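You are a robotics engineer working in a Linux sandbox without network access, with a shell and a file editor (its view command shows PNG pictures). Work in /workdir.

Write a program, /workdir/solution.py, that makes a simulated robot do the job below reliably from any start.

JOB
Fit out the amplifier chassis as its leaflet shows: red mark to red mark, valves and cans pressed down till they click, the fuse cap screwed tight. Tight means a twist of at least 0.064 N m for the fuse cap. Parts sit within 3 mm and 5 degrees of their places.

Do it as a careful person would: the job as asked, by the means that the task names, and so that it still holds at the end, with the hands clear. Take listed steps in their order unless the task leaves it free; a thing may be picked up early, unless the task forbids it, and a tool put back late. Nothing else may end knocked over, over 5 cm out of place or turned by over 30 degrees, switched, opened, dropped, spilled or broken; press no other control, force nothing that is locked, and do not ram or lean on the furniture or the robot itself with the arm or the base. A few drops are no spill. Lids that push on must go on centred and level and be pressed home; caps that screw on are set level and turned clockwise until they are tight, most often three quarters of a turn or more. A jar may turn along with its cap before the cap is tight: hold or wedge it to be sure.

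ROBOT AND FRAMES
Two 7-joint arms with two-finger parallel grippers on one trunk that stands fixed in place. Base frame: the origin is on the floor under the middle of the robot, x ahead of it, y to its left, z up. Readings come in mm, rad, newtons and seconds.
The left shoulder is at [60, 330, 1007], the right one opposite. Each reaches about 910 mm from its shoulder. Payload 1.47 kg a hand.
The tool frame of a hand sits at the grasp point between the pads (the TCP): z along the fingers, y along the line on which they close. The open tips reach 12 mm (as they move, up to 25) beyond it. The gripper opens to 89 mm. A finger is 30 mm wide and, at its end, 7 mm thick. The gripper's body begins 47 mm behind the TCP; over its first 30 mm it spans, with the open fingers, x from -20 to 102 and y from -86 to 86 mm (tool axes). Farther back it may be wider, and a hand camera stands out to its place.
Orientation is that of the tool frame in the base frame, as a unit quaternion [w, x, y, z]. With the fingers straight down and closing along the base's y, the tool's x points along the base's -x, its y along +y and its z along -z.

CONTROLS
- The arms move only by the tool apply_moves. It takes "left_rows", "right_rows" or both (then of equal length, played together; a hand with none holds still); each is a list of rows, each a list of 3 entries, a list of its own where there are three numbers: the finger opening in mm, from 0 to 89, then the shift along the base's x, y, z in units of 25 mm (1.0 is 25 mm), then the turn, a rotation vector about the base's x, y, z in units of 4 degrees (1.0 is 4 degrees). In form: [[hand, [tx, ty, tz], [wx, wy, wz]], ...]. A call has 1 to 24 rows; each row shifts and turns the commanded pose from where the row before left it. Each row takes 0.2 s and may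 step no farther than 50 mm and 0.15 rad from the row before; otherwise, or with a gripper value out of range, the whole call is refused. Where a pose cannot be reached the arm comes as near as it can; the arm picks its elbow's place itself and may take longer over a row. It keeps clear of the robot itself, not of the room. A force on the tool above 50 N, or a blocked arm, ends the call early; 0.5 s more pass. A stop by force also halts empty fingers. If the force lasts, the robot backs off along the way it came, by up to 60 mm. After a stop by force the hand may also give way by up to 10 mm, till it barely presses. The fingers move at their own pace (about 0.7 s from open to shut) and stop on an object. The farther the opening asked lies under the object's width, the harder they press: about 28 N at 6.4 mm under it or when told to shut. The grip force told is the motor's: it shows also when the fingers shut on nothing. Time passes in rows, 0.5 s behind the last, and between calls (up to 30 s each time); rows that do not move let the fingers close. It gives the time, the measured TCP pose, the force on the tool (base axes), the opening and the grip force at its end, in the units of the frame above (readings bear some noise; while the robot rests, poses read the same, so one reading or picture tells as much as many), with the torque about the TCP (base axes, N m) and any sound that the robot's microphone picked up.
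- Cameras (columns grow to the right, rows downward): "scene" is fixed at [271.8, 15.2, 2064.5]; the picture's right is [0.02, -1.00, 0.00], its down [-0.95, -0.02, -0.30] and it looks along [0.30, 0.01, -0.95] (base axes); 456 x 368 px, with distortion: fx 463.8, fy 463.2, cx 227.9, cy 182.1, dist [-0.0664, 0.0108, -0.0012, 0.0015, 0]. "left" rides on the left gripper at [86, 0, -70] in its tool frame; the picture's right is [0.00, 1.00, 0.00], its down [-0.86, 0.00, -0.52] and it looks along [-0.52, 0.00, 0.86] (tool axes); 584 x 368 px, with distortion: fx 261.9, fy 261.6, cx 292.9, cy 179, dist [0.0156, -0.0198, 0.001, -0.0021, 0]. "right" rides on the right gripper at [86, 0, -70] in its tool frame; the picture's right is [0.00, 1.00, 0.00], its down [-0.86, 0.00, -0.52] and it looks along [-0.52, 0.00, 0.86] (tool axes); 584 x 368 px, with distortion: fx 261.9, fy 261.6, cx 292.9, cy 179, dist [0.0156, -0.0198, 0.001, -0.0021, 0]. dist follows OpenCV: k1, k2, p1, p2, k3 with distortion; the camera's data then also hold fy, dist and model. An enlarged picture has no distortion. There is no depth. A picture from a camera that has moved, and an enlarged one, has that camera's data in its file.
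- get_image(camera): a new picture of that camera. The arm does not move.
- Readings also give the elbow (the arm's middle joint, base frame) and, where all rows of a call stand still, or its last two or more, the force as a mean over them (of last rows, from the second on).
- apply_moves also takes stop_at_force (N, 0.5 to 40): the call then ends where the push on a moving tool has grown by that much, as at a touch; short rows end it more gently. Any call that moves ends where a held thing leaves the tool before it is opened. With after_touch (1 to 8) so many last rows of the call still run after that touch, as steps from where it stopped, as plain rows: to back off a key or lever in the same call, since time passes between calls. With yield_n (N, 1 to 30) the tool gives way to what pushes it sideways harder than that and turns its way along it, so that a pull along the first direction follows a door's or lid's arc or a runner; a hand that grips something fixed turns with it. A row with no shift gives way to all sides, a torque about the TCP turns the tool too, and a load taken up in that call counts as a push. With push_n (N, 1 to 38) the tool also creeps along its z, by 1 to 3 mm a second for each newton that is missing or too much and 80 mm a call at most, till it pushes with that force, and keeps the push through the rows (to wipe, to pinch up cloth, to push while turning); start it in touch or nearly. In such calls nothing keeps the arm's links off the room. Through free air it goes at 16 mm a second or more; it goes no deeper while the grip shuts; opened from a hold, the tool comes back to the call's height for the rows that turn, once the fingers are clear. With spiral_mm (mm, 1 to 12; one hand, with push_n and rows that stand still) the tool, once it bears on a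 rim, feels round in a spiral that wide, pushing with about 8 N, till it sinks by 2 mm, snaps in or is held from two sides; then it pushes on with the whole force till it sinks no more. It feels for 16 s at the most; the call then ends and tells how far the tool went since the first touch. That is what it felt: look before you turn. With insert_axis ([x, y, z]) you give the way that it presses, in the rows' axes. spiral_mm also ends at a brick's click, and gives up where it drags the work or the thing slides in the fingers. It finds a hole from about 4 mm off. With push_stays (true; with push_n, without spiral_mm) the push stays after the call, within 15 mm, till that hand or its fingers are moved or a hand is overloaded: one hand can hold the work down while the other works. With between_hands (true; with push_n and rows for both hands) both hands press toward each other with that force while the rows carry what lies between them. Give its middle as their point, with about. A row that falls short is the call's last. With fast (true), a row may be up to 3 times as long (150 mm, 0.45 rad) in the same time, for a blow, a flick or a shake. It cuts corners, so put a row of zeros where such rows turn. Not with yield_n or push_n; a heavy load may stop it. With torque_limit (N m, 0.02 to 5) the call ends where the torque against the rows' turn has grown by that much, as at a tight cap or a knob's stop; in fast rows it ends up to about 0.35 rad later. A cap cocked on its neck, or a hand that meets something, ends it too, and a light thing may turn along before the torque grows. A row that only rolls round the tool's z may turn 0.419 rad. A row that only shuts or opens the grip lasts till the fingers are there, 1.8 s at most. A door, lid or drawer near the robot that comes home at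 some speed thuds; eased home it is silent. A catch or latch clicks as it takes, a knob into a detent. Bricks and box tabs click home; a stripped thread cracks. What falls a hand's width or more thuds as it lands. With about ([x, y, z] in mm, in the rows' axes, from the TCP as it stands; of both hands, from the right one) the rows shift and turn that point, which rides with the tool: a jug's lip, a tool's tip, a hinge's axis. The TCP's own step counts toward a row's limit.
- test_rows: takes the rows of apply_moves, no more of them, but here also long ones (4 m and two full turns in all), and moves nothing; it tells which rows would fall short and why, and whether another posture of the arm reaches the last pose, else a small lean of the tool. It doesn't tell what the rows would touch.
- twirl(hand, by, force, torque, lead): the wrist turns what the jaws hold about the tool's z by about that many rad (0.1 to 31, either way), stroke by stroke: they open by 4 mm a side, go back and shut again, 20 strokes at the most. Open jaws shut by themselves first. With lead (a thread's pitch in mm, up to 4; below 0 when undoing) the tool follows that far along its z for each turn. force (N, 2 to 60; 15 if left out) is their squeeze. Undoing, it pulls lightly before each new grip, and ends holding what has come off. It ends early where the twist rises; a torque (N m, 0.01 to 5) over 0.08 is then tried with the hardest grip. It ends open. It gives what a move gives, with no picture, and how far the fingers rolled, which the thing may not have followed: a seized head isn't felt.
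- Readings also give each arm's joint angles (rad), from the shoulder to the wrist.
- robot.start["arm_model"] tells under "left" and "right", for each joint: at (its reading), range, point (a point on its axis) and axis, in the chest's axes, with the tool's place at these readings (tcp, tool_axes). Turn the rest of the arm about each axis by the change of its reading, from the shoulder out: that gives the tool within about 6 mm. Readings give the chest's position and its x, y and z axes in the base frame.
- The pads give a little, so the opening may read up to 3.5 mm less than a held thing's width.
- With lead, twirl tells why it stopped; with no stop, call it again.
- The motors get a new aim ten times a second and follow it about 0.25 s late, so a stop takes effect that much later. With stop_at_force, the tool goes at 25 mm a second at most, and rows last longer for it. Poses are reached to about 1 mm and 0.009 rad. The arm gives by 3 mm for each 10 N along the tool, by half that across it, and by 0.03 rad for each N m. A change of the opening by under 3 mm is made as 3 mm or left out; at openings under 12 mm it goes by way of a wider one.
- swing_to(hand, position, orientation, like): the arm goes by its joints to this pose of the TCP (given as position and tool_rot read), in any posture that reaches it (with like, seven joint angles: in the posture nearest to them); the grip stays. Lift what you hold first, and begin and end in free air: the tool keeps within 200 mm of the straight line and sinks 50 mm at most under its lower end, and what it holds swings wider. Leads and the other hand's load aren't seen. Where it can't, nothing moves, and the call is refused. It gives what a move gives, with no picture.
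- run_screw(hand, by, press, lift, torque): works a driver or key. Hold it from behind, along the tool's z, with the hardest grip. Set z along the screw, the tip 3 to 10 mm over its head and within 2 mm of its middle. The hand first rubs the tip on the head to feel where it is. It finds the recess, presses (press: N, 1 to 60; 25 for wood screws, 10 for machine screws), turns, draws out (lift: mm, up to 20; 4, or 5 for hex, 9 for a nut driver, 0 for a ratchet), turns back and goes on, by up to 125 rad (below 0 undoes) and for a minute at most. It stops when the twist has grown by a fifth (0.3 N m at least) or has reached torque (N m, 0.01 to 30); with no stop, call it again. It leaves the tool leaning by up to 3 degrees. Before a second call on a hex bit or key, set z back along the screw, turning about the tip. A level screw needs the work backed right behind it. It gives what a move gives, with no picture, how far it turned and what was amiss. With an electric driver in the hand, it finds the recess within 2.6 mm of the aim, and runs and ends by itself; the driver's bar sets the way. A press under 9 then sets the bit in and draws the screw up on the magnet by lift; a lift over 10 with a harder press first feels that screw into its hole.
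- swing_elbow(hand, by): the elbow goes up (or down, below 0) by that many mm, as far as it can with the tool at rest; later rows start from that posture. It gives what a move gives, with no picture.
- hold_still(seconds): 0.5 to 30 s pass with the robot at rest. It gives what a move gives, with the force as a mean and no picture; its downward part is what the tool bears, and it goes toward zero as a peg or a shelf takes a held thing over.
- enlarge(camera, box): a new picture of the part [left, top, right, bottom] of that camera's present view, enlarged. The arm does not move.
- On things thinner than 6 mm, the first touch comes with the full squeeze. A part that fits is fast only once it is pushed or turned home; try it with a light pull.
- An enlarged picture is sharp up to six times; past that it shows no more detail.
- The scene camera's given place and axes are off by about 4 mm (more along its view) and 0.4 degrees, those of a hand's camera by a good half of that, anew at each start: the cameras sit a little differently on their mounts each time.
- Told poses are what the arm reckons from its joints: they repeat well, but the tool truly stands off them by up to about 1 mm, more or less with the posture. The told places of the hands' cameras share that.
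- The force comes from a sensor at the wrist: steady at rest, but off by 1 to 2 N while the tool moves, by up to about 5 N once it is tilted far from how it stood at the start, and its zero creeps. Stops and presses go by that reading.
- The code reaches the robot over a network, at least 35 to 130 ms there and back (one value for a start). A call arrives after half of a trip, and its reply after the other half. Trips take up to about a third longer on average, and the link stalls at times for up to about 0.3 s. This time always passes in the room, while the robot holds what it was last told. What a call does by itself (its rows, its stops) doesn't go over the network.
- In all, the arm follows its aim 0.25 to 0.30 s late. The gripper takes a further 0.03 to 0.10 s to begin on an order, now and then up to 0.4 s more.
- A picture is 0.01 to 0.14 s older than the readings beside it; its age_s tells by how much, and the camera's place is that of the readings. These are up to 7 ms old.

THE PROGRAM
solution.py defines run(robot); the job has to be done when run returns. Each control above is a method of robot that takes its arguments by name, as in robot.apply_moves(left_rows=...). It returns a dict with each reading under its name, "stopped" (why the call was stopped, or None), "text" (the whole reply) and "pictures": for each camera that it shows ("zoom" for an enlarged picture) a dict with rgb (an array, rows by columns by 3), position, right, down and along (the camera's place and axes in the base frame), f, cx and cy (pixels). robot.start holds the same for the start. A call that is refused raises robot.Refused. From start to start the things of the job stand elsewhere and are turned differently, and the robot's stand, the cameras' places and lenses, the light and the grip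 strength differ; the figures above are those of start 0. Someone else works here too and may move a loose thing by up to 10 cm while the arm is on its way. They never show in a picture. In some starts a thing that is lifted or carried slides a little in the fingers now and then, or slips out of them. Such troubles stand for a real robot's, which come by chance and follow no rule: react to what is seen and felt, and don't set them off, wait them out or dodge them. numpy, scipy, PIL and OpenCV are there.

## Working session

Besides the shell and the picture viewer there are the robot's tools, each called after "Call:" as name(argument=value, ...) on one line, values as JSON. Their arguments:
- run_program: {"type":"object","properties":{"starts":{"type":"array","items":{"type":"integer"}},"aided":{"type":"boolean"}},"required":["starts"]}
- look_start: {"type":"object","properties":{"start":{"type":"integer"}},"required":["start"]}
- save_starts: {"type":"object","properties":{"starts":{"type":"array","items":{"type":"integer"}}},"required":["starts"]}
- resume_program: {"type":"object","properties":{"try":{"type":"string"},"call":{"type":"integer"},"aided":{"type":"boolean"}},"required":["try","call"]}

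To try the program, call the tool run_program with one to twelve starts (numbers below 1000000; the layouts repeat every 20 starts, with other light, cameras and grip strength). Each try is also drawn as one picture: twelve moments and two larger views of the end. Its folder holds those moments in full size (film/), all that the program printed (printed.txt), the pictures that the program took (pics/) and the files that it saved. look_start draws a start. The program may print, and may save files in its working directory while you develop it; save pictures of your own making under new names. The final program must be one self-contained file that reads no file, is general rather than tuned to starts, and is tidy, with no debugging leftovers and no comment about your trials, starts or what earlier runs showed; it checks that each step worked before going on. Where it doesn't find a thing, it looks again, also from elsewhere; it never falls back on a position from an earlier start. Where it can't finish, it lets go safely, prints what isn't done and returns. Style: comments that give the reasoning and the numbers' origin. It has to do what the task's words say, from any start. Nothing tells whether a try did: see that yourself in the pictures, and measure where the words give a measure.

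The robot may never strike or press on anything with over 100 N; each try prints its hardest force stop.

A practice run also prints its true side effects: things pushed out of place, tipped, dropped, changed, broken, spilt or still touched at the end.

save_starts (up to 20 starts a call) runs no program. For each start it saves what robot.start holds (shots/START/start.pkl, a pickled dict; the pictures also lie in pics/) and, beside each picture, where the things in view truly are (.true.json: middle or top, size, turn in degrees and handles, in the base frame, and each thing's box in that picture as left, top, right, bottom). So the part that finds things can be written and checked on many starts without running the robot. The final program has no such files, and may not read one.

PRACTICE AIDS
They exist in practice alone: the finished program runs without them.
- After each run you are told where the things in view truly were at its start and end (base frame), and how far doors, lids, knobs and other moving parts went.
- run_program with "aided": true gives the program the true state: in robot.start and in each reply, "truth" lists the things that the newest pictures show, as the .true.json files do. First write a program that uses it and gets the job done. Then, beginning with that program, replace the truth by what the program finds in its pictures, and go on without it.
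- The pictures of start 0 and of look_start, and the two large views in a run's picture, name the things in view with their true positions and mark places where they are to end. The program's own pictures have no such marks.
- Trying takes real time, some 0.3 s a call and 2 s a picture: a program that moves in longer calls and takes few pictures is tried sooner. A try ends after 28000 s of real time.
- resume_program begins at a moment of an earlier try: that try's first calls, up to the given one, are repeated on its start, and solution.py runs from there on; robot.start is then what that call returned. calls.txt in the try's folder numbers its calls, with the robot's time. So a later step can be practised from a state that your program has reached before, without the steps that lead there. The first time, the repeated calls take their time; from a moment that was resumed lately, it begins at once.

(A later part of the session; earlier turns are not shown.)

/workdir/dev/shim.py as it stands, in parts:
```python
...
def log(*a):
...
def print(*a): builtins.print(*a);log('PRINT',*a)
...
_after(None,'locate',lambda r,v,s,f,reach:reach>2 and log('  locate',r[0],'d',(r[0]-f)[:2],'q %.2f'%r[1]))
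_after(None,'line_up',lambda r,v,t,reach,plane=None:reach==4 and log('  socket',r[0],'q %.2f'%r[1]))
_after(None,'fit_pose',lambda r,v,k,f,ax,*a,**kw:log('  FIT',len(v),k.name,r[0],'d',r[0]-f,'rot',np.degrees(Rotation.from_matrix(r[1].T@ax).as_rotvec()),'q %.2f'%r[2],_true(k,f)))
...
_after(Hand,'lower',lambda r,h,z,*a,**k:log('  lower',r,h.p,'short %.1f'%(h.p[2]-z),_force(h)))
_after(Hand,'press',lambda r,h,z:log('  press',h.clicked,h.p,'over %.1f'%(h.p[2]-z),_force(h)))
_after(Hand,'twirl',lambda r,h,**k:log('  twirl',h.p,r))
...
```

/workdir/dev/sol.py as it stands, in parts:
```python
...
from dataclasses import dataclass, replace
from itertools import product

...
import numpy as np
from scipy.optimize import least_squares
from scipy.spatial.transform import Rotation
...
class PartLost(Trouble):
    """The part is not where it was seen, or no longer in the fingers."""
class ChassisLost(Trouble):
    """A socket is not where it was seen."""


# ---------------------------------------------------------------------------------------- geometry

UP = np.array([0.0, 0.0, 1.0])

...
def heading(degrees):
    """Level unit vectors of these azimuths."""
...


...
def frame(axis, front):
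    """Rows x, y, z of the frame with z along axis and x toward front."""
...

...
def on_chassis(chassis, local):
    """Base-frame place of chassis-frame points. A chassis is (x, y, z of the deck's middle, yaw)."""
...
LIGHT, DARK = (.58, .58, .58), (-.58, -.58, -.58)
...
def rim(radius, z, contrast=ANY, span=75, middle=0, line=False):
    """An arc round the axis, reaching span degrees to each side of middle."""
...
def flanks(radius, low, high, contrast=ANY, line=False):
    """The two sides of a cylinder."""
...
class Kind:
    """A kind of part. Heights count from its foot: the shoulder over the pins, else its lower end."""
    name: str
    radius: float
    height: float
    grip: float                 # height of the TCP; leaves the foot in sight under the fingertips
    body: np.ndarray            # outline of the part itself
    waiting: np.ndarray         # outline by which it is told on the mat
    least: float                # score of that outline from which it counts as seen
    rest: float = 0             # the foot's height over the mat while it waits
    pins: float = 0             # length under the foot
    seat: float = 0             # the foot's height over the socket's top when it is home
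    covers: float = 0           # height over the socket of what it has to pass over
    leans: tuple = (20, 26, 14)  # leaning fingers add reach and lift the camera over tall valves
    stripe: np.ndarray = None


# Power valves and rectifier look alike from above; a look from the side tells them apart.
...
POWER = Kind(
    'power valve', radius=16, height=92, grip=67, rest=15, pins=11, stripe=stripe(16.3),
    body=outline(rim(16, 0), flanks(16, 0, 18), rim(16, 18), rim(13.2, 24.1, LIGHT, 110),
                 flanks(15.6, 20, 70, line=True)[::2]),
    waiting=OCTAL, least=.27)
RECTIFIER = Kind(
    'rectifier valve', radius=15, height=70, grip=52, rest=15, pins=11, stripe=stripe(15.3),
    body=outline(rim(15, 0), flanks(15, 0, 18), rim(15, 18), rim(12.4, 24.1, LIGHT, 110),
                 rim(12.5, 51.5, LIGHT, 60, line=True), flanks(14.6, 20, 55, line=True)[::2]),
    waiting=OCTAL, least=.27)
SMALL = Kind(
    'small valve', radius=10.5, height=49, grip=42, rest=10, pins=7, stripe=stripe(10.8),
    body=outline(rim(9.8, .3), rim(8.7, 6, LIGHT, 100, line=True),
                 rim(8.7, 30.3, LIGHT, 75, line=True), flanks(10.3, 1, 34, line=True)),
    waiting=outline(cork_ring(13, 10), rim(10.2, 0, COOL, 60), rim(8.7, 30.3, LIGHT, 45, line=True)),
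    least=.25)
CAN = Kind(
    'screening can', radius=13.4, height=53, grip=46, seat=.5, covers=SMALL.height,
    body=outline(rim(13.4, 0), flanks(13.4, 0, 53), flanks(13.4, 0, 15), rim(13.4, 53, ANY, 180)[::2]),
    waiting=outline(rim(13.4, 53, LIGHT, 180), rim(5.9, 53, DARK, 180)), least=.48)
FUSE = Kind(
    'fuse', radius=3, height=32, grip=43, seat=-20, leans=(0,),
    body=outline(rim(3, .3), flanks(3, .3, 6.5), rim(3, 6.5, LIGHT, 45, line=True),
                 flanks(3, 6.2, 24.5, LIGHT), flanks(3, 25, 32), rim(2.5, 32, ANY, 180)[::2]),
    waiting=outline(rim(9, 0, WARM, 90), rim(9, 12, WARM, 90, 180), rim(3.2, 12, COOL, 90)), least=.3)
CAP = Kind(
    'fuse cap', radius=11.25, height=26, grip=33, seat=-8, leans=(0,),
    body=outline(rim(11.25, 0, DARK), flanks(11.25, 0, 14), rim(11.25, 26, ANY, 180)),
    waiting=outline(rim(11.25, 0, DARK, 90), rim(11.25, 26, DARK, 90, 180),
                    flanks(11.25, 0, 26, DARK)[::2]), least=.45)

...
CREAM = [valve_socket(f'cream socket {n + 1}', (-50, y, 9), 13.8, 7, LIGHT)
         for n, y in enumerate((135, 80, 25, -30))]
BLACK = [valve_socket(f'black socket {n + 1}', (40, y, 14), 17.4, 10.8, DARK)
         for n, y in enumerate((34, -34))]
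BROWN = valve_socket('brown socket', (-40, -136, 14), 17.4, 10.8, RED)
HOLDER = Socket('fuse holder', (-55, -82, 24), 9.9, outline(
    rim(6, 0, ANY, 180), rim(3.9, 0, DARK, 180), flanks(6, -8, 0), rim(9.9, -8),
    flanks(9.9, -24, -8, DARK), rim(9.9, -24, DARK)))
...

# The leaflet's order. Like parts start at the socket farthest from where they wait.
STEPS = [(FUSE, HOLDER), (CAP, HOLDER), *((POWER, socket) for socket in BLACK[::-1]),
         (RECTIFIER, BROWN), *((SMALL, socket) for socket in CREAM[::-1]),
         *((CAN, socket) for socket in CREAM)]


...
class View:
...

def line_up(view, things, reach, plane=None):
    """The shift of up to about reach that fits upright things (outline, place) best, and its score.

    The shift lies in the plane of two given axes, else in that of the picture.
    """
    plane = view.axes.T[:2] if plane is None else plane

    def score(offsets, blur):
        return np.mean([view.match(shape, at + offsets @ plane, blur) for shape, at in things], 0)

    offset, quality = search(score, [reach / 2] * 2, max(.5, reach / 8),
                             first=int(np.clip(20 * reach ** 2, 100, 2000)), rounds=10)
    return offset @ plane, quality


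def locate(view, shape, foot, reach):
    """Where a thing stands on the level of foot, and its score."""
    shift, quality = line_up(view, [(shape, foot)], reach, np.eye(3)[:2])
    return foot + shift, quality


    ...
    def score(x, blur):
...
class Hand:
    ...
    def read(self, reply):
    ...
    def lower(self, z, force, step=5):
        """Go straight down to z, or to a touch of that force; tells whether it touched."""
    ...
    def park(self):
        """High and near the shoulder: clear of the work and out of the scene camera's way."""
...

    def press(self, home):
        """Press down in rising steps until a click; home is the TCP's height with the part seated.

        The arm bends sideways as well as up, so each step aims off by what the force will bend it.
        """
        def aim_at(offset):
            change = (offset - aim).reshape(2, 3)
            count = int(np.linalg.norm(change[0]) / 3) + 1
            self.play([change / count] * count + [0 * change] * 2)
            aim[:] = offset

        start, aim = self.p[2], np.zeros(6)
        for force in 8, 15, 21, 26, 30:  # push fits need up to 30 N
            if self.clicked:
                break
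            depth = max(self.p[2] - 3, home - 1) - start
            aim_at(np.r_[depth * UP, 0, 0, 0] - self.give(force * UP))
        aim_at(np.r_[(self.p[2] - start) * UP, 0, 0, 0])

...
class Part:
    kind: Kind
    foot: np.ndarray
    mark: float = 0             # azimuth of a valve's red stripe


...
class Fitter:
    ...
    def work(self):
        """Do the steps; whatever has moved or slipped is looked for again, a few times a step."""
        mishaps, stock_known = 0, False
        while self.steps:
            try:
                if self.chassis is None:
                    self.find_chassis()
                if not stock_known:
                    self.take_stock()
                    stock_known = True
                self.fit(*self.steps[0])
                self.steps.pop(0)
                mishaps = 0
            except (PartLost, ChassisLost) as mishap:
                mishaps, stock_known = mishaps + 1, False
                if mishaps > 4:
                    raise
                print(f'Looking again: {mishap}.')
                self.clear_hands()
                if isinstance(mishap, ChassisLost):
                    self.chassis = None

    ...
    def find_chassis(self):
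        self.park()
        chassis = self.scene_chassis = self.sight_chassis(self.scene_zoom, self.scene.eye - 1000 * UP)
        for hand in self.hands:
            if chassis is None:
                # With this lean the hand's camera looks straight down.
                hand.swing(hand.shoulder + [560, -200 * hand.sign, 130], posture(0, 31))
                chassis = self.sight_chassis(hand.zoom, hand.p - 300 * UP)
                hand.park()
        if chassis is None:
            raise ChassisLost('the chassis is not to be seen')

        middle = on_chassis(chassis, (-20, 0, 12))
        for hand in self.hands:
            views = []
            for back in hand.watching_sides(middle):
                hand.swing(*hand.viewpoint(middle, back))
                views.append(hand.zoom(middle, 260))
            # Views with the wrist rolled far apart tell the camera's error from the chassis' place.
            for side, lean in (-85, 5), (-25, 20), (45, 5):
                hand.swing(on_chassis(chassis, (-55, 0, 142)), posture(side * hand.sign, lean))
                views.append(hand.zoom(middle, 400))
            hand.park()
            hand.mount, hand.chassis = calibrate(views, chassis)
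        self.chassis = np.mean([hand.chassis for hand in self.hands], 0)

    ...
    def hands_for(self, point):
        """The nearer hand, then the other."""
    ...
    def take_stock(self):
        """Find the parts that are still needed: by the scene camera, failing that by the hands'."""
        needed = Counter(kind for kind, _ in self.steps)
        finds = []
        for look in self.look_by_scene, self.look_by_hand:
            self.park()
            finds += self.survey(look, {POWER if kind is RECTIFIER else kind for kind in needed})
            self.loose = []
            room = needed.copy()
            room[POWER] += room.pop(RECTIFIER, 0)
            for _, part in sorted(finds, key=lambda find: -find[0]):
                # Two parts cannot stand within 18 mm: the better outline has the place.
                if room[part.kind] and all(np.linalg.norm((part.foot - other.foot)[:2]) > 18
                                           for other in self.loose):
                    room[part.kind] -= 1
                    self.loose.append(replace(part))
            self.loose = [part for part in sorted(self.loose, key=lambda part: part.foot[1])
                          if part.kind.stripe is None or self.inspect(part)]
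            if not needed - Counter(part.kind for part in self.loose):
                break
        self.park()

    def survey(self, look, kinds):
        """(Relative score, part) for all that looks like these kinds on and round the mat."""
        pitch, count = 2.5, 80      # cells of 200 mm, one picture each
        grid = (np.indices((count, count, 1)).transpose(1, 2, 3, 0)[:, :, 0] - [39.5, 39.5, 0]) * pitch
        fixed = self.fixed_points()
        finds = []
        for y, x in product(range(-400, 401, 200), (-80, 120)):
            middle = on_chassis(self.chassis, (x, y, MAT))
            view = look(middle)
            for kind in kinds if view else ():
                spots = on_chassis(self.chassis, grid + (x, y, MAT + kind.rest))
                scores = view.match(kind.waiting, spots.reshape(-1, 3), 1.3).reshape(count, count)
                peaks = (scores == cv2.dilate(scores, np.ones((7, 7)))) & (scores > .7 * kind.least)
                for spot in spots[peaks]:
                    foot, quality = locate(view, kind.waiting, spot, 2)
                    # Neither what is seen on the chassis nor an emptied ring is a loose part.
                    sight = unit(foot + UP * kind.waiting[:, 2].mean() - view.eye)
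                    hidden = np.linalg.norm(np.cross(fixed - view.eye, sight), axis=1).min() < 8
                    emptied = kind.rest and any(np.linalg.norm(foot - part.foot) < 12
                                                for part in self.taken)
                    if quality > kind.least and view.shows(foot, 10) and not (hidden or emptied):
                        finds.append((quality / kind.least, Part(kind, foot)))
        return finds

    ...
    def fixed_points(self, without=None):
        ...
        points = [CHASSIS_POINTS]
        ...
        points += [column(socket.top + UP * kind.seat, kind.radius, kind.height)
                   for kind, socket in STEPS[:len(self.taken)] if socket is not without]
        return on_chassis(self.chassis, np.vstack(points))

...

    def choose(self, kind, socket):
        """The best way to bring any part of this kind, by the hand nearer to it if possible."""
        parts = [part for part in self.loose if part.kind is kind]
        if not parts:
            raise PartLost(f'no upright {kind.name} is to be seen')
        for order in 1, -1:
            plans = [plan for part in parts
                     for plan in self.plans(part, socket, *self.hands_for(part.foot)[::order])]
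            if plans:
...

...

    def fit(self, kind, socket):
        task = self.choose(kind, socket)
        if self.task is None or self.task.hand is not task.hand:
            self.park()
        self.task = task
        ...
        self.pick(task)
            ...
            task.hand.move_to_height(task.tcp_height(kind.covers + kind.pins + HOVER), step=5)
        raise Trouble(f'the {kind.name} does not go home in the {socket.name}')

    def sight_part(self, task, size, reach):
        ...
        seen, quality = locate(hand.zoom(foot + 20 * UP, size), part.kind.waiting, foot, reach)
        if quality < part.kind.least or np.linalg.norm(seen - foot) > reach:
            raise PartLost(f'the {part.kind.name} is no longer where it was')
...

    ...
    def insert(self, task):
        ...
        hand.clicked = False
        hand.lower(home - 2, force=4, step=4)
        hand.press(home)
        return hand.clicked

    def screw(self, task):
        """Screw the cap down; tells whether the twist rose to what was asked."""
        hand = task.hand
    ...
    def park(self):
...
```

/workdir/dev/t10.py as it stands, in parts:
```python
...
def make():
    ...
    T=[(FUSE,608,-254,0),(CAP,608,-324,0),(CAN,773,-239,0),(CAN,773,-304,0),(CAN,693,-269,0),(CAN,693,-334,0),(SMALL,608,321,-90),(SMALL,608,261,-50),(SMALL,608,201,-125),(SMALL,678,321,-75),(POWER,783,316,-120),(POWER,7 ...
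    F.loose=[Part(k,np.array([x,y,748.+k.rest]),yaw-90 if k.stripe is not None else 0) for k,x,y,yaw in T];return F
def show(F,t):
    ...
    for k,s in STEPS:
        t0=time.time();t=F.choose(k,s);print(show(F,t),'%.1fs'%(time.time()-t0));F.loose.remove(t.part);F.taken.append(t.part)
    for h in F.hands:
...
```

```bash
cd /workdir/dev; cp sol.py sol_v1.py; python - <<'E'
s=open('sol.py').read()
def rep(a,b,n=1):
    global s
    assert s.count(a)==n,(a,s.count(a));s=s.replace(a,b)
rep("from itertools import product","from itertools import permutations, product")
rep("import least_squares","import least_squares, linear_sum_assignment")
rep('''    """A socket is not where it was seen."""
''','''    """A socket is not where it was seen."""


class Misfit(Trouble):
    """A can goes all the way down but does not click on this socket."""
''')
rep("""    stripe: np.ndarray = None

""","""    pushes: tuple = (8, 15, 21, 26, 30)  # rising forces that press it home; push fits need up to 30
    stripe: np.ndarray = None

""")
rep("""covers=SMALL.height,
""","""covers=SMALL.height,
    pushes=(8, 15, 21),         # its catch takes at about 16; more only drives it through the pads
""")
rep("""rim(11.25, 0, DARK, 90), rim(11.25, 26, DARK, 90, 180),
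                    flanks(11.25, 0, 26, DARK)[::2]), least=.45)""","""rim(11.25, 0, DARK, 90), rim(11.25, 26, DARK, 90, 180),
                    flanks(11.25, 0, 26, DARK)[::2]), least=.45)""")
rep("""# The leaflet's order. Like parts start at the socket farthest from where they wait.
STEPS = [(FUSE, HOLDER), (CAP, HOLDER), *((POWER, socket) for socket in BLACK[::-1]),
         (RECTIFIER, BROWN), *((SMALL, socket) for socket in CREAM[::-1]),
         *((CAN, socket) for socket in CREAM)]
""","""# The leaflet's order; it leaves that among like parts free.
STEPS = [(FUSE, HOLDER), (CAP, HOLDER), *product([POWER], BLACK), (RECTIFIER, BROWN),
         *product([SMALL, CAN], CREAM)]
""")
rep("def line_up(view, things, reach, plane=None):","def line_up(view, things, reach, plane=None, fine=.2):")
rep("max(.5, reach / 8),\n","max(.5, reach / 8), fine,\n")
rep('''    """Where a thing stands on the level of foot, and its score."""
    shift, quality = line_up(view, [(shape, foot)], reach, np.eye(3)[:2])''','''    """Where a thing stands on the level of foot, and its score; that level is known only roughly."""
    shift, quality = line_up(view, [(shape, foot)], reach, np.eye(3)[:2], fine=.4)''')
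rep("def press(self, home):","def press(self, home, forces):")
rep("for force in 8, 15, 21, 26, 30:  # push fits need up to 30 N","for force in forces:")
rep("""    mark: float = 0             # azimuth of a valve's red stripe
""","""    rank: float                 # orders like parts as they were laid out
    mark: float = 0             # azimuth of a valve's red stripe
    misfits: tuple = ()         # the sockets on which it did not click
""")
rep("""                self.fit(*self.steps[0])
                self.steps.pop(0)
                mishaps = 0
            except (PartLost, ChassisLost) as mishap:
                mishaps, stock_known = mishaps + 1, False
                if mishaps > 4:""","""                task = self.choose(self.steps[0][0])
                self.fit(task)
                self.steps.remove((task.kind, task.socket))
                mishaps = 0
            except (PartLost, ChassisLost, Misfit) as mishap:
                mishaps, stock_known = mishaps + 1, False
                if mishaps > 8:""")
rep("""        finds = []
        for look in self.look_by_scene, self.look_by_hand:""","""        finds, known = [], self.loose
        for look in self.look_by_scene, self.look_by_hand:""")
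rep("""                break
        self.park()

    def survey""","""                break
        self.park()
        self.recognise(known)

    def recognise(self, known):
        \"\"\"Carry over what was known of each part, also of one that has been moved since.\"\"\"
        for kind in {part.kind for part in known} & {part.kind for part in self.loose}:
            old, new = ([part for part in parts if part.kind is kind] for parts in (known, self.loose))
            # The root makes one long move cheaper than a chain of short ones.
            cost = [[np.linalg.norm(a.foot - b.foot) ** .5 for b in new] for a in old]
            for i, j in zip(*linear_sum_assignment(cost)):
                new[j].rank, new[j].misfits = old[i].rank, old[i].misfits

    def rank(self, foot):
        \"\"\"Like parts wait in rows that run as the sockets do, row after row clockwise round the chassis.\"\"\"
        x, y, _ = frame(UP, heading(self.chassis[3])) @ (foot - self.chassis[:3])
        return 2.5 * x * np.sign(y) - y  # so that the step to the next row outweighs a row's length

    def survey""")
rep("Part(kind, foot)))","Part(kind, foot, self.rank(foot))))")
rep("""                   for kind, socket in STEPS[:len(self.taken)] if socket is not without]""","""                   for kind, socket in STEPS if (kind, socket) not in self.steps and socket is not without]""")
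rep("""    def choose(self, kind, socket):
        \"\"\"The best way to bring any part of this kind, by the hand nearer to it if possible.\"\"\"
        parts = [part for part in self.loose if part.kind is kind]
        if not parts:
            raise PartLost(f'no upright {kind.name} is to be seen')
        for order in 1, -1:
            plans = [plan for part in parts
""","""    def choose(self, kind):
        \"\"\"The best way to bring any part of this kind, by the hand nearer to it if possible.\"\"\"
        parts = sorted((part for part in self.loose if part.kind is kind), key=lambda part: part.rank)
        if not parts:
            raise PartLost(f'no upright {kind.name} is to be seen')
        # A can clicks on its own socket only. So like parts are dealt out in the order in which they
        # were laid out, or in the next order that no missing click speaks against.
        deals = [list(zip(parts, sockets))
                 for sockets in permutations(socket for wanted, socket in self.steps if wanted is kind)]
        deal = min(deals, key=lambda deal: sum(part.misfits.count(socket) for part, socket in deal))
        for order in 1, -1:
            plans = [plan for part, socket in deal
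""")
rep("""    def fit(self, kind, socket):
        task = self.choose(kind, socket)
""","""    def fit(self, task):
        kind = task.kind
""")
rep("does not go home in the {socket.name}","does not go home in the {task.socket.name}")
rep("""        if quality < part.kind.least or np.linalg.norm(seen - foot) > reach:""","""        # From so steep and near, glare and the part's own top hide some of its edges.
        if quality < .8 * part.kind.least or np.linalg.norm(seen - foot) > reach:""")
rep("""        hand.lower(home - 2, force=4, step=4)
        hand.press(home)
        return hand.clicked
""","""        entry = home + kind.pins + 5
        for force in 4, 8:      # a light push more takes it past a mere brush
            if hand.p[2] > entry or force == 4:
                hand.lower(home - 2, force, step=4)
        if hand.p[2] > entry:
            return False
        hand.press(home, kind.pushes)
        if kind is CAN and not hand.clicked and hand.p[2] < home + 2:
            task.part.misfits += (task.socket,)
            raise Misfit(f'this {kind.name} does not click on the {task.socket.name}')
        return hand.clicked
""")
rep("""        for force in 4, 8:      # a light push more takes it past a mere brush
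            if hand.p[2] > entry or force == 4:
                hand.lower(home - 2, force, step=4)
        if hand.p[2] > entry:
            return False
""","""        hand.lower(home - 2, force=4, step=4)
        if hand.p[2] > entry:
            hand.lower(home - 2, force=8, step=4)  # a little more takes it past a mere brush
        if hand.p[2] > entry:
            return False
""")
open('sol.py','w').write(s)
s=open('t10.py').read()
rep("Part(k,np.array([x,y,748.+k.rest]),yaw","Part(k,np.array([x,y,748.+k.rest]),F.rank(np.array([x,y,748.])),yaw")
rep("t=F.choose(k,s);print(show(F,t),'%.1fs'%(time.time()-t0));","t=F.choose(k);print(show(F,t),'%.1fs'%(time.time()-t0));F.steps.remove((k,t.socket));")
open('t10.py','w').write(s)
s=open('shim.py').read()
rep("lambda r,h,z:log('  press'","lambda r,h,z,f:log('  press'")
rep("lambda r,v,t,reach,plane=None:","lambda r,v,t,reach,plane=None,fine=0:")
open('shim.py','w').write(s)
E
python t10.py | head -16
```

```text
[ 86.3   0.3 -71. ] [  60.1  330.2 1006.9]
[array([0.]), array([0.])]
fuse             r [ 608. -254.] fuse holder     side  -28> -26 lean 0 grip 43 open 22 clear 32.8 17.3 spare 132 79 0.4s
fuse cap         r [ 608. -324.] fuse holder     side  -23> -26 lean 0 grip 33 open 38 clear 19.6 13.6 spare 136 79 0.3s
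power valve      l [783. 316.] black socket 1  side  -25>   5 lean 20 grip 67 open 48 clear 6.9 11.8 spare 52 43 1.6s
power valve      l [763. 241.] black socket 2  side   37>  12 lean 26 grip 67 open 48 clear 29.5 3.6 spare 66 20 0.9s
rectifier valve  l [683. 206.] brown socket    side   -1> -46 lean 26 grip 52 open 40 clear 5.0 9.0 spare 167 56 1.0s
small valve      l [678. 321.] cream socket 4  side   31>  16 lean 20 grip 42 open 37 clear 26.9 7.0 spare 147 70 4.0s
small valve      l [608. 261.] cream socket 2  side   64>  24 lean 20 grip 42 open 37 clear 21.1 20.7 spare 160 121 3.1s
small valve      l [608. 321.] cream socket 1  side   39>  39 lean 20 grip 42 open 37 clear 22.4 6.2 spare 204 127 1.6s
small valve      l [608. 201.] cream socket 3  side  -27>   8 lean 20 grip 42 open 37 clear 14.0 4.5 spare 209 110 0.9s
screening can    r [ 773. -304.] cream socket 2  side  -10> -10 lean 20 grip 46 open 43 clear 7.6 5.2 spare 67 64 3.9s
screening can    r [ 693. -334.] cream socket 4  side  -36> -34 lean 20 grip 46 open 43 clear 8.1 5.0 spare 129 97 2.7s
screening can    r [ 693. -269.] cream socket 3  side  -43> -42 lean 20 grip 46 open 43 clear 17.1 5.1 spare 113 54 1.9s
screening can    r [ 773. -239.] cream socket 1  side   25>  -9 lean 20 grip 46 open 37 clear 7.4 5.7 spare 60 29 0.8s
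(np.float64(355.3796579762244), np.float64(-13.771866505761373)) [array([ 296.8, -143.2]), array([281.8, -82.9]), array([183.9, 164.8]), array([ 309.8, -143.5]), array([294.6, -82.7]), array([196.9, 164.4]), array([ 150. , -141.1]), array([136.8, -84.4]), array([ 39.3, 167.9])]
```

```bash
cd /workdir/dev; cat > t14.py <<'E'
from t10 import *
def sim(orders):
    F=make()
    for k,socks in orders:
        parts=sorted((p for p in F.loose if p.kind is k),key=lambda p:p.rank);S={FUSE:[HOLDER],CAP:[HOLDER],POWER:BLACK,RECTIFIER:[BROWN]}.get(k,CREAM)
        for i in socks:
            P=list(F.plans(parts[i],S[i],*F.hands_for(parts[i].foot)))
            if not P:print('none',k.name,i);return
            w,t=max(P,key=lambda p:p[0]);print(show(F,t),'%.1f'%w);F.steps.remove((k,t.socket));F.loose.remove(t.part);F.taken.append(t.part)
sim([(FUSE,[0]),(CAP,[0]),(POWER,[1,0]),(RECTIFIER,[0]),(SMALL,[3,2,1,0]),(CAN,[0,1,2,3])])
print()
sim([(FUSE,[0]),(CAP,[0]),(POWER,[1,0]),(RECTIFIER,[0]),(SMALL,[0,1,2,3]),(CAN,[3,2,1,0])])
E
python t14.py
```

```text
fuse             r [ 608. -254.] fuse holder     side  -28> -26 lean 0 grip 43 open 22 clear 32.8 17.3 spare 132 79 33.0
fuse cap         r [ 608. -324.] fuse holder     side  -23> -26 lean 0 grip 33 open 38 clear 19.6 13.6 spare 136 79 33.0
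power valve      l [763. 241.] black socket 2  side   33>   8 lean 26 grip 67 open 48 clear 23.2 10.6 spare 71 25 30.6
power valve      l [783. 316.] black socket 1  side  -53> -23 lean 20 grip 67 open 48 clear 52.7 6.8 spare 26 56 29.5
rectifier valve  l [683. 206.] brown socket    side   -1> -46 lean 26 grip 52 open 40 clear 5.0 9.0 spare 167 56 20.5
small valve      l [678. 321.] cream socket 4  side   31>  16 lean 20 grip 42 open 37 clear 26.9 7.0 spare 147 70 32.9
small valve      l [608. 201.] cream socket 3  side  -35>  -0 lean 20 grip 42 open 37 clear 7.2 6.5 spare 205 117 31.0
small valve      l [608. 261.] cream socket 2  side   48>   8 lean 20 grip 42 open 37 clear 16.1 4.5 spare 182 138 31.3
small valve      l [608. 321.] cream socket 1  side   39>  39 lean 20 grip 42 open 37 clear 22.4 6.2 spare 204 127 32.0
screening can    r [ 773. -239.] cream socket 1  side   37>  -9 lean 20 grip 46 open 43 clear 8.6 7.5 spare 52 29 32.5
screening can    r [ 773. -304.] cream socket 2  side  -40> -42 lean 20 grip 46 open 43 clear 18.9 4.9 spare 46 20 29.8
screening can    r [ 693. -269.] cream socket 3  side  -43> -42 lean 20 grip 46 open 43 clear 15.0 5.1 spare 113 54 31.1
screening can    r [ 693. -334.] cream socket 4  side  -42> -42 lean 20 grip 46 open 43 clear 88.8 4.9 spare 123 85 31.4

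fuse             r [ 608. -254.] fuse holder     side  -28> -26 lean 0 grip 43 open 22 clear 32.8 17.3 spare 132 79 33.0
fuse cap         r [ 608. -324.] fuse holder     side  -23> -26 lean 0 grip 33 open 38 clear 19.6 13.6 spare 136 79 33.0
power valve      l [763. 241.] black socket 2  side   33>   8 lean 26 grip 67 open 48 clear 23.2 10.6 spare 71 25 30.6
power valve      l [783. 316.] black socket 1  side  -53> -23 lean 20 grip 67 open 48 clear 52.7 6.8 spare 26 56 29.5
rectifier valve  l [683. 206.] brown socket    side   -1> -46 lean 26 grip 52 open 40 clear 5.0 9.0 spare 167 56 20.5
small valve      l [608. 321.] cream socket 1  side   35>  35 lean 20 grip 42 open 37 clear 7.4 21.3 spare 208 132 32.4
small valve      l [608. 261.] cream socket 2  side   64>  24 lean 20 grip 42 open 37 clear 22.8 8.2 spare 160 121 32.6
small valve      l [608. 201.] cream socket 3  side  -15>  20 lean 20 grip 42 open 37 clear 16.1 7.5 spare 212 97 32.6
small valve      l [678. 321.] cream socket 4  side   31>  16 lean 20 grip 42 open 37 clear 38.3 7.0 spare 147 70 32.9
screening can    r [ 693. -334.] cream socket 4  side  -36> -34 lean 20 grip 46 open 43 clear 8.1 5.0 spare 129 97 32.0
screening can    r [ 693. -269.] cream socket 3  side  -37> -34 lean 20 grip 46 open 43 clear 16.6 5.0 spare 120 66 31.7
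screening can    r [ 773. -304.] cream socket 2  side  -40> -34 lean 20 grip 46 open 43 clear 10.2 4.8 spare 46 32 31.3
screening can    r [ 773. -239.] cream socket 1  side   25>  -9 lean 20 grip 46 open 37 clear 7.4 5.7 spare 60 29 30.7
```

```bash
cd /workdir/dev; python - <<'E'
s=open('sol.py').read()
def rep(a,b,n=1):
    global s
    assert s.count(a)==n,(a,s.count(a));s=s.replace(a,b)
rep("""        for order in 1, -1:
            plans = [plan for part, socket in deal
                     for plan in self.plans(part, socket, *self.hands_for(part.foot)[::order])]
            if plans:""","""        # The far sockets come first, so that the hand need not reach over fitted parts.
        middle = np.mean([part.foot for part in parts], 0)
        deal.sort(key=lambda pair: -np.linalg.norm(on_chassis(self.chassis, pair[1].top) - middle))
        for order, (part, socket) in product((1, -1), deal):
            plans = list(self.plans(part, socket, *self.hands_for(part.foot)[::order]))
            if plans:""")
rep("The best way to bring any part of this kind, by","The best way to bring the next part of this kind, by")
open('sol.py','w').write(s)
E
python t10.py | sed -n 3,15p; cd ..; cat dev/sol.py dev/shim.py > solution.py
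```

```text
fuse             r [ 608. -254.] fuse holder     side  -28> -26 lean 0 grip 43 open 22 clear 32.8 17.3 spare 132 79 0.4s
fuse cap         r [ 608. -324.] fuse holder     side  -23> -26 lean 0 grip 33 open 38 clear 19.6 13.6 spare 136 79 0.3s
power valve      l [763. 241.] black socket 2  side   33>   8 lean 26 grip 67 open 48 clear 23.2 10.6 spare 71 25 0.8s
power valve      l [783. 316.] black socket 1  side  -53> -23 lean 20 grip 67 open 48 clear 52.7 6.8 spare 26 56 0.7s
rectifier valve  l [683. 206.] brown socket    side   -1> -46 lean 26 grip 52 open 40 clear 5.0 9.0 spare 167 56 1.0s
small valve      l [678. 321.] cream socket 4  side   31>  16 lean 20 grip 42 open 37 clear 26.9 7.0 spare 147 70 0.9s
small valve      l [608. 201.] cream socket 3  side  -35>  -0 lean 20 grip 42 open 37 clear 7.2 6.5 spare 205 117 1.1s
small valve      l [608. 261.] cream socket 2  side   48>   8 lean 20 grip 42 open 37 clear 16.1 4.5 spare 182 138 0.9s
small valve      l [608. 321.] cream socket 1  side   39>  39 lean 20 grip 42 open 37 clear 22.4 6.2 spare 204 127 0.6s
screening can    r [ 773. -239.] cream socket 1  side   37>  -9 lean 20 grip 46 open 43 clear 8.6 7.5 spare 52 29 1.2s
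screening can    r [ 773. -304.] cream socket 2  side  -40> -42 lean 20 grip 46 open 43 clear 18.9 4.9 spare 46 20 1.1s
screening can    r [ 693. -269.] cream socket 3  side  -43> -42 lean 20 grip 46 open 43 clear 15.0 5.1 spare 113 54 1.6s
screening can    r [ 693. -334.] cream socket 4  side  -42> -42 lean 20 grip 46 open 43 clear 88.8 4.9 spare 123 85 1.2s
```

Call:
run_program(starts=[2,9,11,13,16,17,18,3], aided=true)

```text
start 2: the program ran to its end; ended at 629 s after 412 calls; force stops 0; side effects: none; picture: runs/021_start2/film.png
truly, at the start (base frame, mm): fuse middle [608.0, -254.0, 764.0], turned -90.0 degrees; small valve middle [608.0, 321.0, 779.0], turned -90.0 degrees; small valve middle [608.0, 261.0, 779.0], turned -50.0 degrees; small valve middle [608.0, 201.0, 779.0], turned -125.0 degrees; small valve middle [678.0, 321.0, 779.0], turned -75.0 degrees; screening can middle [773.0, -239.0, 774.0], turned -90.0 degrees; screening can middle [773.0, -304.0, 774.0], turned -90.0 degrees; screening can middle [693.0, -269.0, 774.0], turned -90.0 degrees; screening can middle [693.0, -334.0, 774.0], turned -90.0 degrees; power valve middle [783.0, 316.0, 803.0], turned -120.0 degrees; power valve middle [763.0, 241.0, 803.0], turned -65.0 degrees; rectifier valve middle [683.0, 206.0, 792.0], turned -45.0 degrees; fuse cap middle [608.0, -324.0, 761.0], turned -90.0 degrees; amplifier chassis middle [678.0, -14.0, 803.0], turned -90.0 degrees
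truly, at the end (base frame, mm): fuse middle [623.0, -97.0, 818.0], turned -94.0 degrees; small valve middle [628.0, 121.0, 828.0], turned -91.0 degrees; small valve middle [628.0, 66.0, 828.0], turned -90.0 degrees; small valve middle [628.0, 11.0, 828.0], turned -90.0 degrees; screening can middle [628.0, 121.0, 834.0], turned -136.0 degrees; screening can middle [628.0, 66.0, 834.0], turned -92.0 degrees; screening can middle [628.0, 11.0, 834.0], turned -90.0 degrees; screening can middle [628.0, -44.0, 834.0], turned -90.0 degrees; power valve middle [718.0, 20.0, 853.0], turned -90.0 degrees; power valve middle [718.0, -48.0, 853.0], turned -91.0 degrees; rectifier valve middle [638.0, -150.0, 841.0], turned -91.0 degrees; fuse cap middle [623.0, -96.0, 827.0], turned -87.0 degrees
All parts are fitted.

start 9: the program ran to its end; ended at 618 s after 431 calls; force stops 0; side effects: none; picture: runs/021_start9/film.png
truly, at the start (base frame, mm): fuse middle [608.0, -254.0, 764.0], turned -90.0 degrees; small valve middle [608.0, 321.0, 779.0], turned -90.0 degrees; small valve middle [608.0, 261.0, 779.0], turned -50.0 degrees; small valve middle [608.0, 201.0, 779.0], turned -125.0 degrees; small valve middle [678.0, 321.0, 779.0], turned -75.0 degrees; screening can middle [773.0, -239.0, 774.0], turned -90.0 degrees; screening can middle [773.0, -304.0, 774.0], turned -90.0 degrees; screening can middle [693.0, -269.0, 774.0], turned -90.0 degrees; screening can middle [693.0, -334.0, 774.0], turned -90.0 degrees; power valve middle [783.0, 316.0, 803.0], turned -120.0 degrees; power valve middle [763.0, 241.0, 803.0], turned -65.0 degrees; rectifier valve middle [683.0, 206.0, 792.0], turned -45.0 degrees; fuse cap middle [608.0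, -324.0, 761.0], turned -90.0 degrees
truly, at the end (base frame, mm): small valve middle [628.0, 121.0, 828.0], turned -91.0 degrees; small valve middle [628.0, 65.0, 828.0], turned -91.0 degrees; small valve middle [628.0, 11.0, 828.0], turned -90.0 degrees; small valve middle [628.0, -44.0, 828.0], turned -90.0 degrees; screening can middle [628.0, 121.0, 834.0], turned -136.0 degrees; screening can middle [628.0, 66.0, 834.0], turned -93.0 degrees; screening can middle [628.0, 11.0, 834.0], turned -90.0 degrees; screening can middle [628.0, -44.0, 834.0], turned -90.0 degrees; power valve middle [718.0, 20.0, 853.0], turned -90.0 degrees; power valve middle [718.0, -48.0, 853.0], turned -91.0 degrees; rectifier valve middle [638.0, -150.0, 842.0], turned -91.0 degrees; fuse cap middle [623.0, -96.0, 827.0], turned -92.0 degrees
All parts are fitted.

start 11: the program ran to its end; ended at 604 s after 414 calls; force stops 0; side effects: none; picture: runs/021_start11/film.png
truly, at the start (base frame, mm): fuse middle [608.0, -254.0, 764.0], turned -90.0 degrees; small valve middle [608.0, 321.0, 779.0], turned -90.0 degrees; small valve middle [608.0, 261.0, 779.0], turned -50.0 degrees; small valve middle [608.0, 201.0, 779.0], turned -125.0 degrees; small valve middle [678.0, 321.0, 779.0], turned -75.0 degrees; screening can middle [773.0, -239.0, 774.0], turned -90.0 degrees; screening can middle [773.0, -304.0, 774.0], turned -90.0 degrees; screening can middle [693.0, -269.0, 774.0], turned -90.0 degrees; screening can middle [693.0, -334.0, 774.0], turned -90.0 degrees; power valve middle [783.0, 316.0, 803.0], turned -120.0 degrees; power valve middle [763.0, 241.0, 803.0], turned -65.0 degrees; rectifier valve middle [683.0, 206.0, 792.0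], turned -45.0 degrees; fuse cap middle [608.0, -324.0, 761.0], turned -90.0 degrees; amplifier chassis middle [678.0, -14.0, 803.0], turned -90.0 degrees
truly, at the end (base frame, mm): small valve middle [628.0, 121.0, 828.0], turned -91.0 degrees; small valve middle [628.0, 66.0, 828.0], turned -91.0 degrees; small valve middle [628.0, 11.0, 828.0], turned -90.0 degrees; small valve middle [628.0, -44.0, 828.0], turned -90.0 degrees; screening can middle [628.0, 121.0, 834.0], turned -134.0 degrees; screening can middle [628.0, 66.0, 834.0], turned -92.0 degrees; screening can middle [628.0, 11.0, 834.0], turned -90.0 degrees; screening can middle [628.0, -44.0, 834.0], turned -90.0 degrees; power valve middle [718.0, 20.0, 853.0], turned -90.0 degrees; power valve middle [718.0, -48.0, 853.0], turned -90.0 degrees; rectifier valve middle [638.0, -150.0, 842.0], turned -90.0 degrees; fuse cap middle [623.0, -96.0, 827.0], turned -85.0 degrees
All parts are fitted.

start 13: the program ran to its end; ended at 645 s after 455 calls; force stops 0; side effects: none; picture: runs/021_start13/film.png
truly, at the start (base frame, mm): fuse middle [608.0, -254.0, 764.0], turned -90.0 degrees; small valve middle [608.0, 321.0, 779.0], turned -90.0 degrees; small valve middle [608.0, 261.0, 779.0], turned -50.0 degrees; small valve middle [608.0, 201.0, 779.0], turned -125.0 degrees; small valve middle [678.0, 321.0, 779.0], turned -75.0 degrees; screening can middle [773.0, -239.0, 774.0], turned -90.0 degrees; screening can middle [773.0, -304.0, 774.0], turned -90.0 degrees; screening can middle [693.0, -269.0, 774.0], turned -90.0 degrees; screening can middle [693.0, -334.0, 774.0], turned -90.0 degrees; power valve middle [783.0, 316.0, 803.0], turned -120.0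 degrees; power valve middle [763.0, 241.0, 803.0], turned -65.0 degrees; rectifier valve middle [683.0, 206.0, 792.0], turned -45.0 degrees; fuse cap middle [608.0, -324.0, 761.0], turned -90.0 degrees
truly, at the end (base frame, mm): small valve middle [628.0, 121.0, 828.0], turned -91.0 degrees; small valve middle [628.0, 66.0, 828.0], turned -91.0 degrees; small valve middle [628.0, 11.0, 828.0], turned -90.0 degrees; small valve middle [628.0, -44.0, 828.0], turned -90.0 degrees; screening can middle [628.0, 121.0, 834.0], turned -136.0 degrees; screening can middle [628.0, 66.0, 834.0], turned -92.0 degrees; screening can middle [628.0, 11.0, 834.0], turned -90.0 degrees; screening can middle [628.0, -44.0, 834.0], turned -90.0 degrees; power valve middle [718.0, 20.0, 853.0], turned -91.0 degrees; power valve middle [718.0, -48.0, 852.0], turned -91.0 degrees; rectifier valve middle [638.0, -150.0, 842.0], turned -91.0 degrees; fuse cap middle [623.0, -96.0, 827.0], turned -88.0 degrees
Looking again: the fuse cap is no longer where it was.
All parts are fitted.

start 16: the program ran to its end; ended at 612 s after 411 calls; force stops 0; side effects: none; picture: runs/021_start16/film.png
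truly, at the start (base frame, mm): fuse middle [608.0, -254.0, 764.0], turned -90.0 degrees; small valve middle [608.0, 321.0, 779.0], turned -90.0 degrees; small valve middle [608.0, 261.0, 779.0], turned -50.0 degrees; small valve middle [608.0, 201.0, 779.0], turned -125.0 degrees; small valve middle [678.0, 321.0, 779.0], turned -75.0 degrees; screening can middle [773.0, -239.0, 774.0], turned -90.0 degrees; screening can middle [773.0, -304.0, 774.0], turned -90.0 degrees; screening can middle [693.0, -269.0, 774.0], turned -90.0 degrees; screening can middle [693.0, -334.0, 774.0], turned -90.0 degrees; power valve middle [783.0, 316.0, 803.0], turned -120.0 degrees; power valve middle [763.0, 241.0, 803.0], turned -65.0 degrees; rectifier valve middle [683.0, 206.0, 792.0], turned -45.0 degrees; fuse cap middle [608.0, -324.0, 761.0], turned -90.0 degrees
truly, at the end (base frame, mm): small valve middle [629.0, 121.0, 828.0], turned -91.0 degrees; small valve middle [628.0, 66.0, 828.0], turned -91.0 degrees; small valve middle [629.0, 11.0, 828.0], turned -91.0 degrees; small valve middle [628.0, -44.0, 828.0], turned -91.0 degrees; screening can middle [628.0, 121.0, 834.0], turned -136.0 degrees; screening can middle [628.0, 66.0, 834.0], turned -92.0 degrees; screening can middle [628.0, 11.0, 834.0], turned -90.0 degrees; screening can middle [628.0, -44.0, 834.0], turned -90.0 degrees; power valve middle [718.0, 20.0, 853.0], turned -91.0 degrees; power valve middle [718.0, -48.0, 852.0], turned -90.0 degrees; rectifier valve middle [638.0, -150.0, 841.0], turned -90.0 degrees; fuse cap middle [623.0, -96.0, 827.0], turned -86.0 degrees
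The fuse is not home; taking it out again.
All parts are fitted.

start 17: the program ran to its end; ended at 602 s after 418 calls; force stops 0; side effects: none; picture: runs/021_start17/film.png
truly, at the start (base frame, mm): fuse middle [608.0, -254.0, 764.0], turned -90.0 degrees; small valve middle [608.0, 321.0, 779.0], turned -90.0 degrees; small valve middle [608.0, 261.0, 779.0], turned -50.0 degrees; small valve middle [608.0, 201.0, 779.0], turned -125.0 degrees; small valve middle [678.0, 321.0, 779.0], turned -75.0 degrees; screening can middle [773.0, -239.0, 774.0], turned -90.0 degrees; screening can middle [773.0, -304.0, 774.0], turned -90.0 degrees; screening can middle [693.0, -269.0, 774.0], turned -90.0 degrees; screening can middle [693.0, -334.0, 774.0], turned -90.0 degrees; power valve middle [783.0, 316.0, 803.0], turned -120.0 degrees; power valve middle [763.0, 241.0, 803.0], turned -65.0 degrees; rectifier valve middle [683.0, 206.0, 792.0], turned -45.0 degrees; fuse cap middle [608.0, -324.0, 761.0], turned -90.0 degrees
truly, at the end (base frame, mm): small valve middle [628.0, 121.0, 828.0], turned -92.0 degrees; small valve middle [628.0, 66.0, 828.0], turned -91.0 degrees; small valve middle [628.0, 11.0, 828.0], turned -91.0 degrees; screening can middle [628.0, 121.0, 834.0], turned -136.0 degrees; screening can middle [628.0, 66.0, 834.0], turned -92.0 degrees; screening can middle [628.0, 11.0, 834.0], turned -90.0 degrees; screening can middle [628.0, -44.0, 834.0], turned -90.0 degrees; power valve middle [718.0, 20.0, 853.0], turned -90.0 degrees; power valve middle [718.0, -48.0, 853.0], turned -90.0 degrees; rectifier valve middle [638.0, -150.0, 842.0], turned -91.0 degrees; fuse cap middle [623.0, -96.0,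 827.0], turned -85.0 degrees
All parts are fitted.

start 18: the program ran to its end; ended at 634 s after 437 calls; force stops 0; side effects: none; picture: runs/021_start18/film.png
truly, at the start (base frame, mm): fuse middle [608.0, -254.0, 764.0], turned -90.0 degrees; small valve middle [608.0, 321.0, 779.0], turned -90.0 degrees; small valve middle [608.0, 261.0, 779.0], turned -50.0 degrees; small valve middle [608.0, 201.0, 779.0], turned -125.0 degrees; small valve middle [678.0, 321.0, 779.0], turned -75.0 degrees; screening can middle [773.0, -239.0, 774.0], turned -90.0 degrees; screening can middle [773.0, -304.0, 774.0], turned -90.0 degrees; screening can middle [693.0, -269.0, 774.0], turned -90.0 degrees; screening can middle [693.0, -334.0, 774.0], turned -90.0 degrees; power valve middle [783.0, 316.0, 803.0], turned -120.0 degrees; power valve middle [763.0, 241.0, 803.0], turned -65.0 degrees; rectifier valve middle [683.0, 206.0, 792.0], turned -45.0 degrees; fuse cap middle [608.0, -324.0, 761.0], turned -90.0 degrees; amplifier chassis middle [678.0, -14.0, 803.0], turned -90.0 degrees
truly, at the end (base frame, mm): small valve middle [628.0, 121.0, 828.0], turned -91.0 degrees; small valve middle [628.0, 66.0, 828.0], turned -91.0 degrees; small valve middle [628.0, 11.0, 828.0], turned -90.0 degrees; small valve middle [628.0, -44.0, 828.0], turned -90.0 degrees; screening can middle [628.0, 121.0, 834.0], turned -136.0 degrees; screening can middle [628.0, 66.0, 834.0], turned -94.0 degrees; screening can middle [628.0, 11.0, 834.0], turned -90.0 degrees; screening can middle [628.0, -44.0, 834.0], turned -90.0 degrees; power valve middle [718.0, 20.0, 853.0], turned -90.0 degrees; power valve middle [718.0, -48.0, 853.0], turned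 -90.0 degrees; rectifier valve middle [638.0, -150.0, 841.0], turned -90.0 degrees; fuse cap middle [623.0, -96.0, 827.0], turned -85.0 degrees
All parts are fitted.

start 3: the program ran to its end; ended at 612 s after 401 calls; force stops 0; side effects: none; picture: runs/021_start3/film.png
truly, at the start (base frame, mm): fuse middle [608.0, -254.0, 764.0], turned -90.0 degrees; small valve middle [608.0, 321.0, 779.0], turned -90.0 degrees; small valve middle [608.0, 261.0, 779.0], turned -50.0 degrees; small valve middle [608.0, 201.0, 779.0], turned -125.0 degrees; small valve middle [678.0, 321.0, 779.0], turned -75.0 degrees; screening can middle [773.0, -239.0, 774.0], turned -90.0 degrees; screening can middle [773.0, -304.0, 774.0], turned -90.0 degrees; screening can middle [693.0, -269.0, 774.0], turned -90.0 degrees; screening can middle [693.0, -334.0, 774.0], turned -90.0 degrees; power valve middle [783.0, 316.0, 803.0], turned -120.0 degrees; power valve middle [763.0, 241.0, 803.0], turned -65.0 degrees; rectifier valve middle [683.0, 206.0, 792.0], turned -45.0 degrees; fuse cap middle [608.0, -324.0, 761.0], turned -90.0 degrees
truly, at the end (base frame, mm): small valve middle [628.0, 121.0, 828.0], turned -91.0 degrees; small valve middle [628.0, 66.0, 828.0], turned -91.0 degrees; small valve middle [628.0, 11.0, 828.0], turned -90.0 degrees; small valve middle [628.0, -44.0, 828.0], turned -90.0 degrees; screening can middle [628.0, 121.0, 834.0], turned -135.0 degrees; screening can middle [628.0, 66.0, 834.0], turned -93.0 degrees; screening can middle [628.0, 11.0, 834.0], turned -90.0 degrees; screening can middle [628.0, -44.0, 834.0], turned -90.0 degrees; power valve middle [718.0, 20.0, 853.0], turned -90.0 degrees;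 power valve middle [718.0, -48.0, 853.0], turned -90.0 degrees; rectifier valve middle [638.0, -150.0, 842.0], turned -90.0 degrees; fuse cap middle [623.0, -96.0, 827.0], turned -86.0 degrees
All parts are fitted.
```

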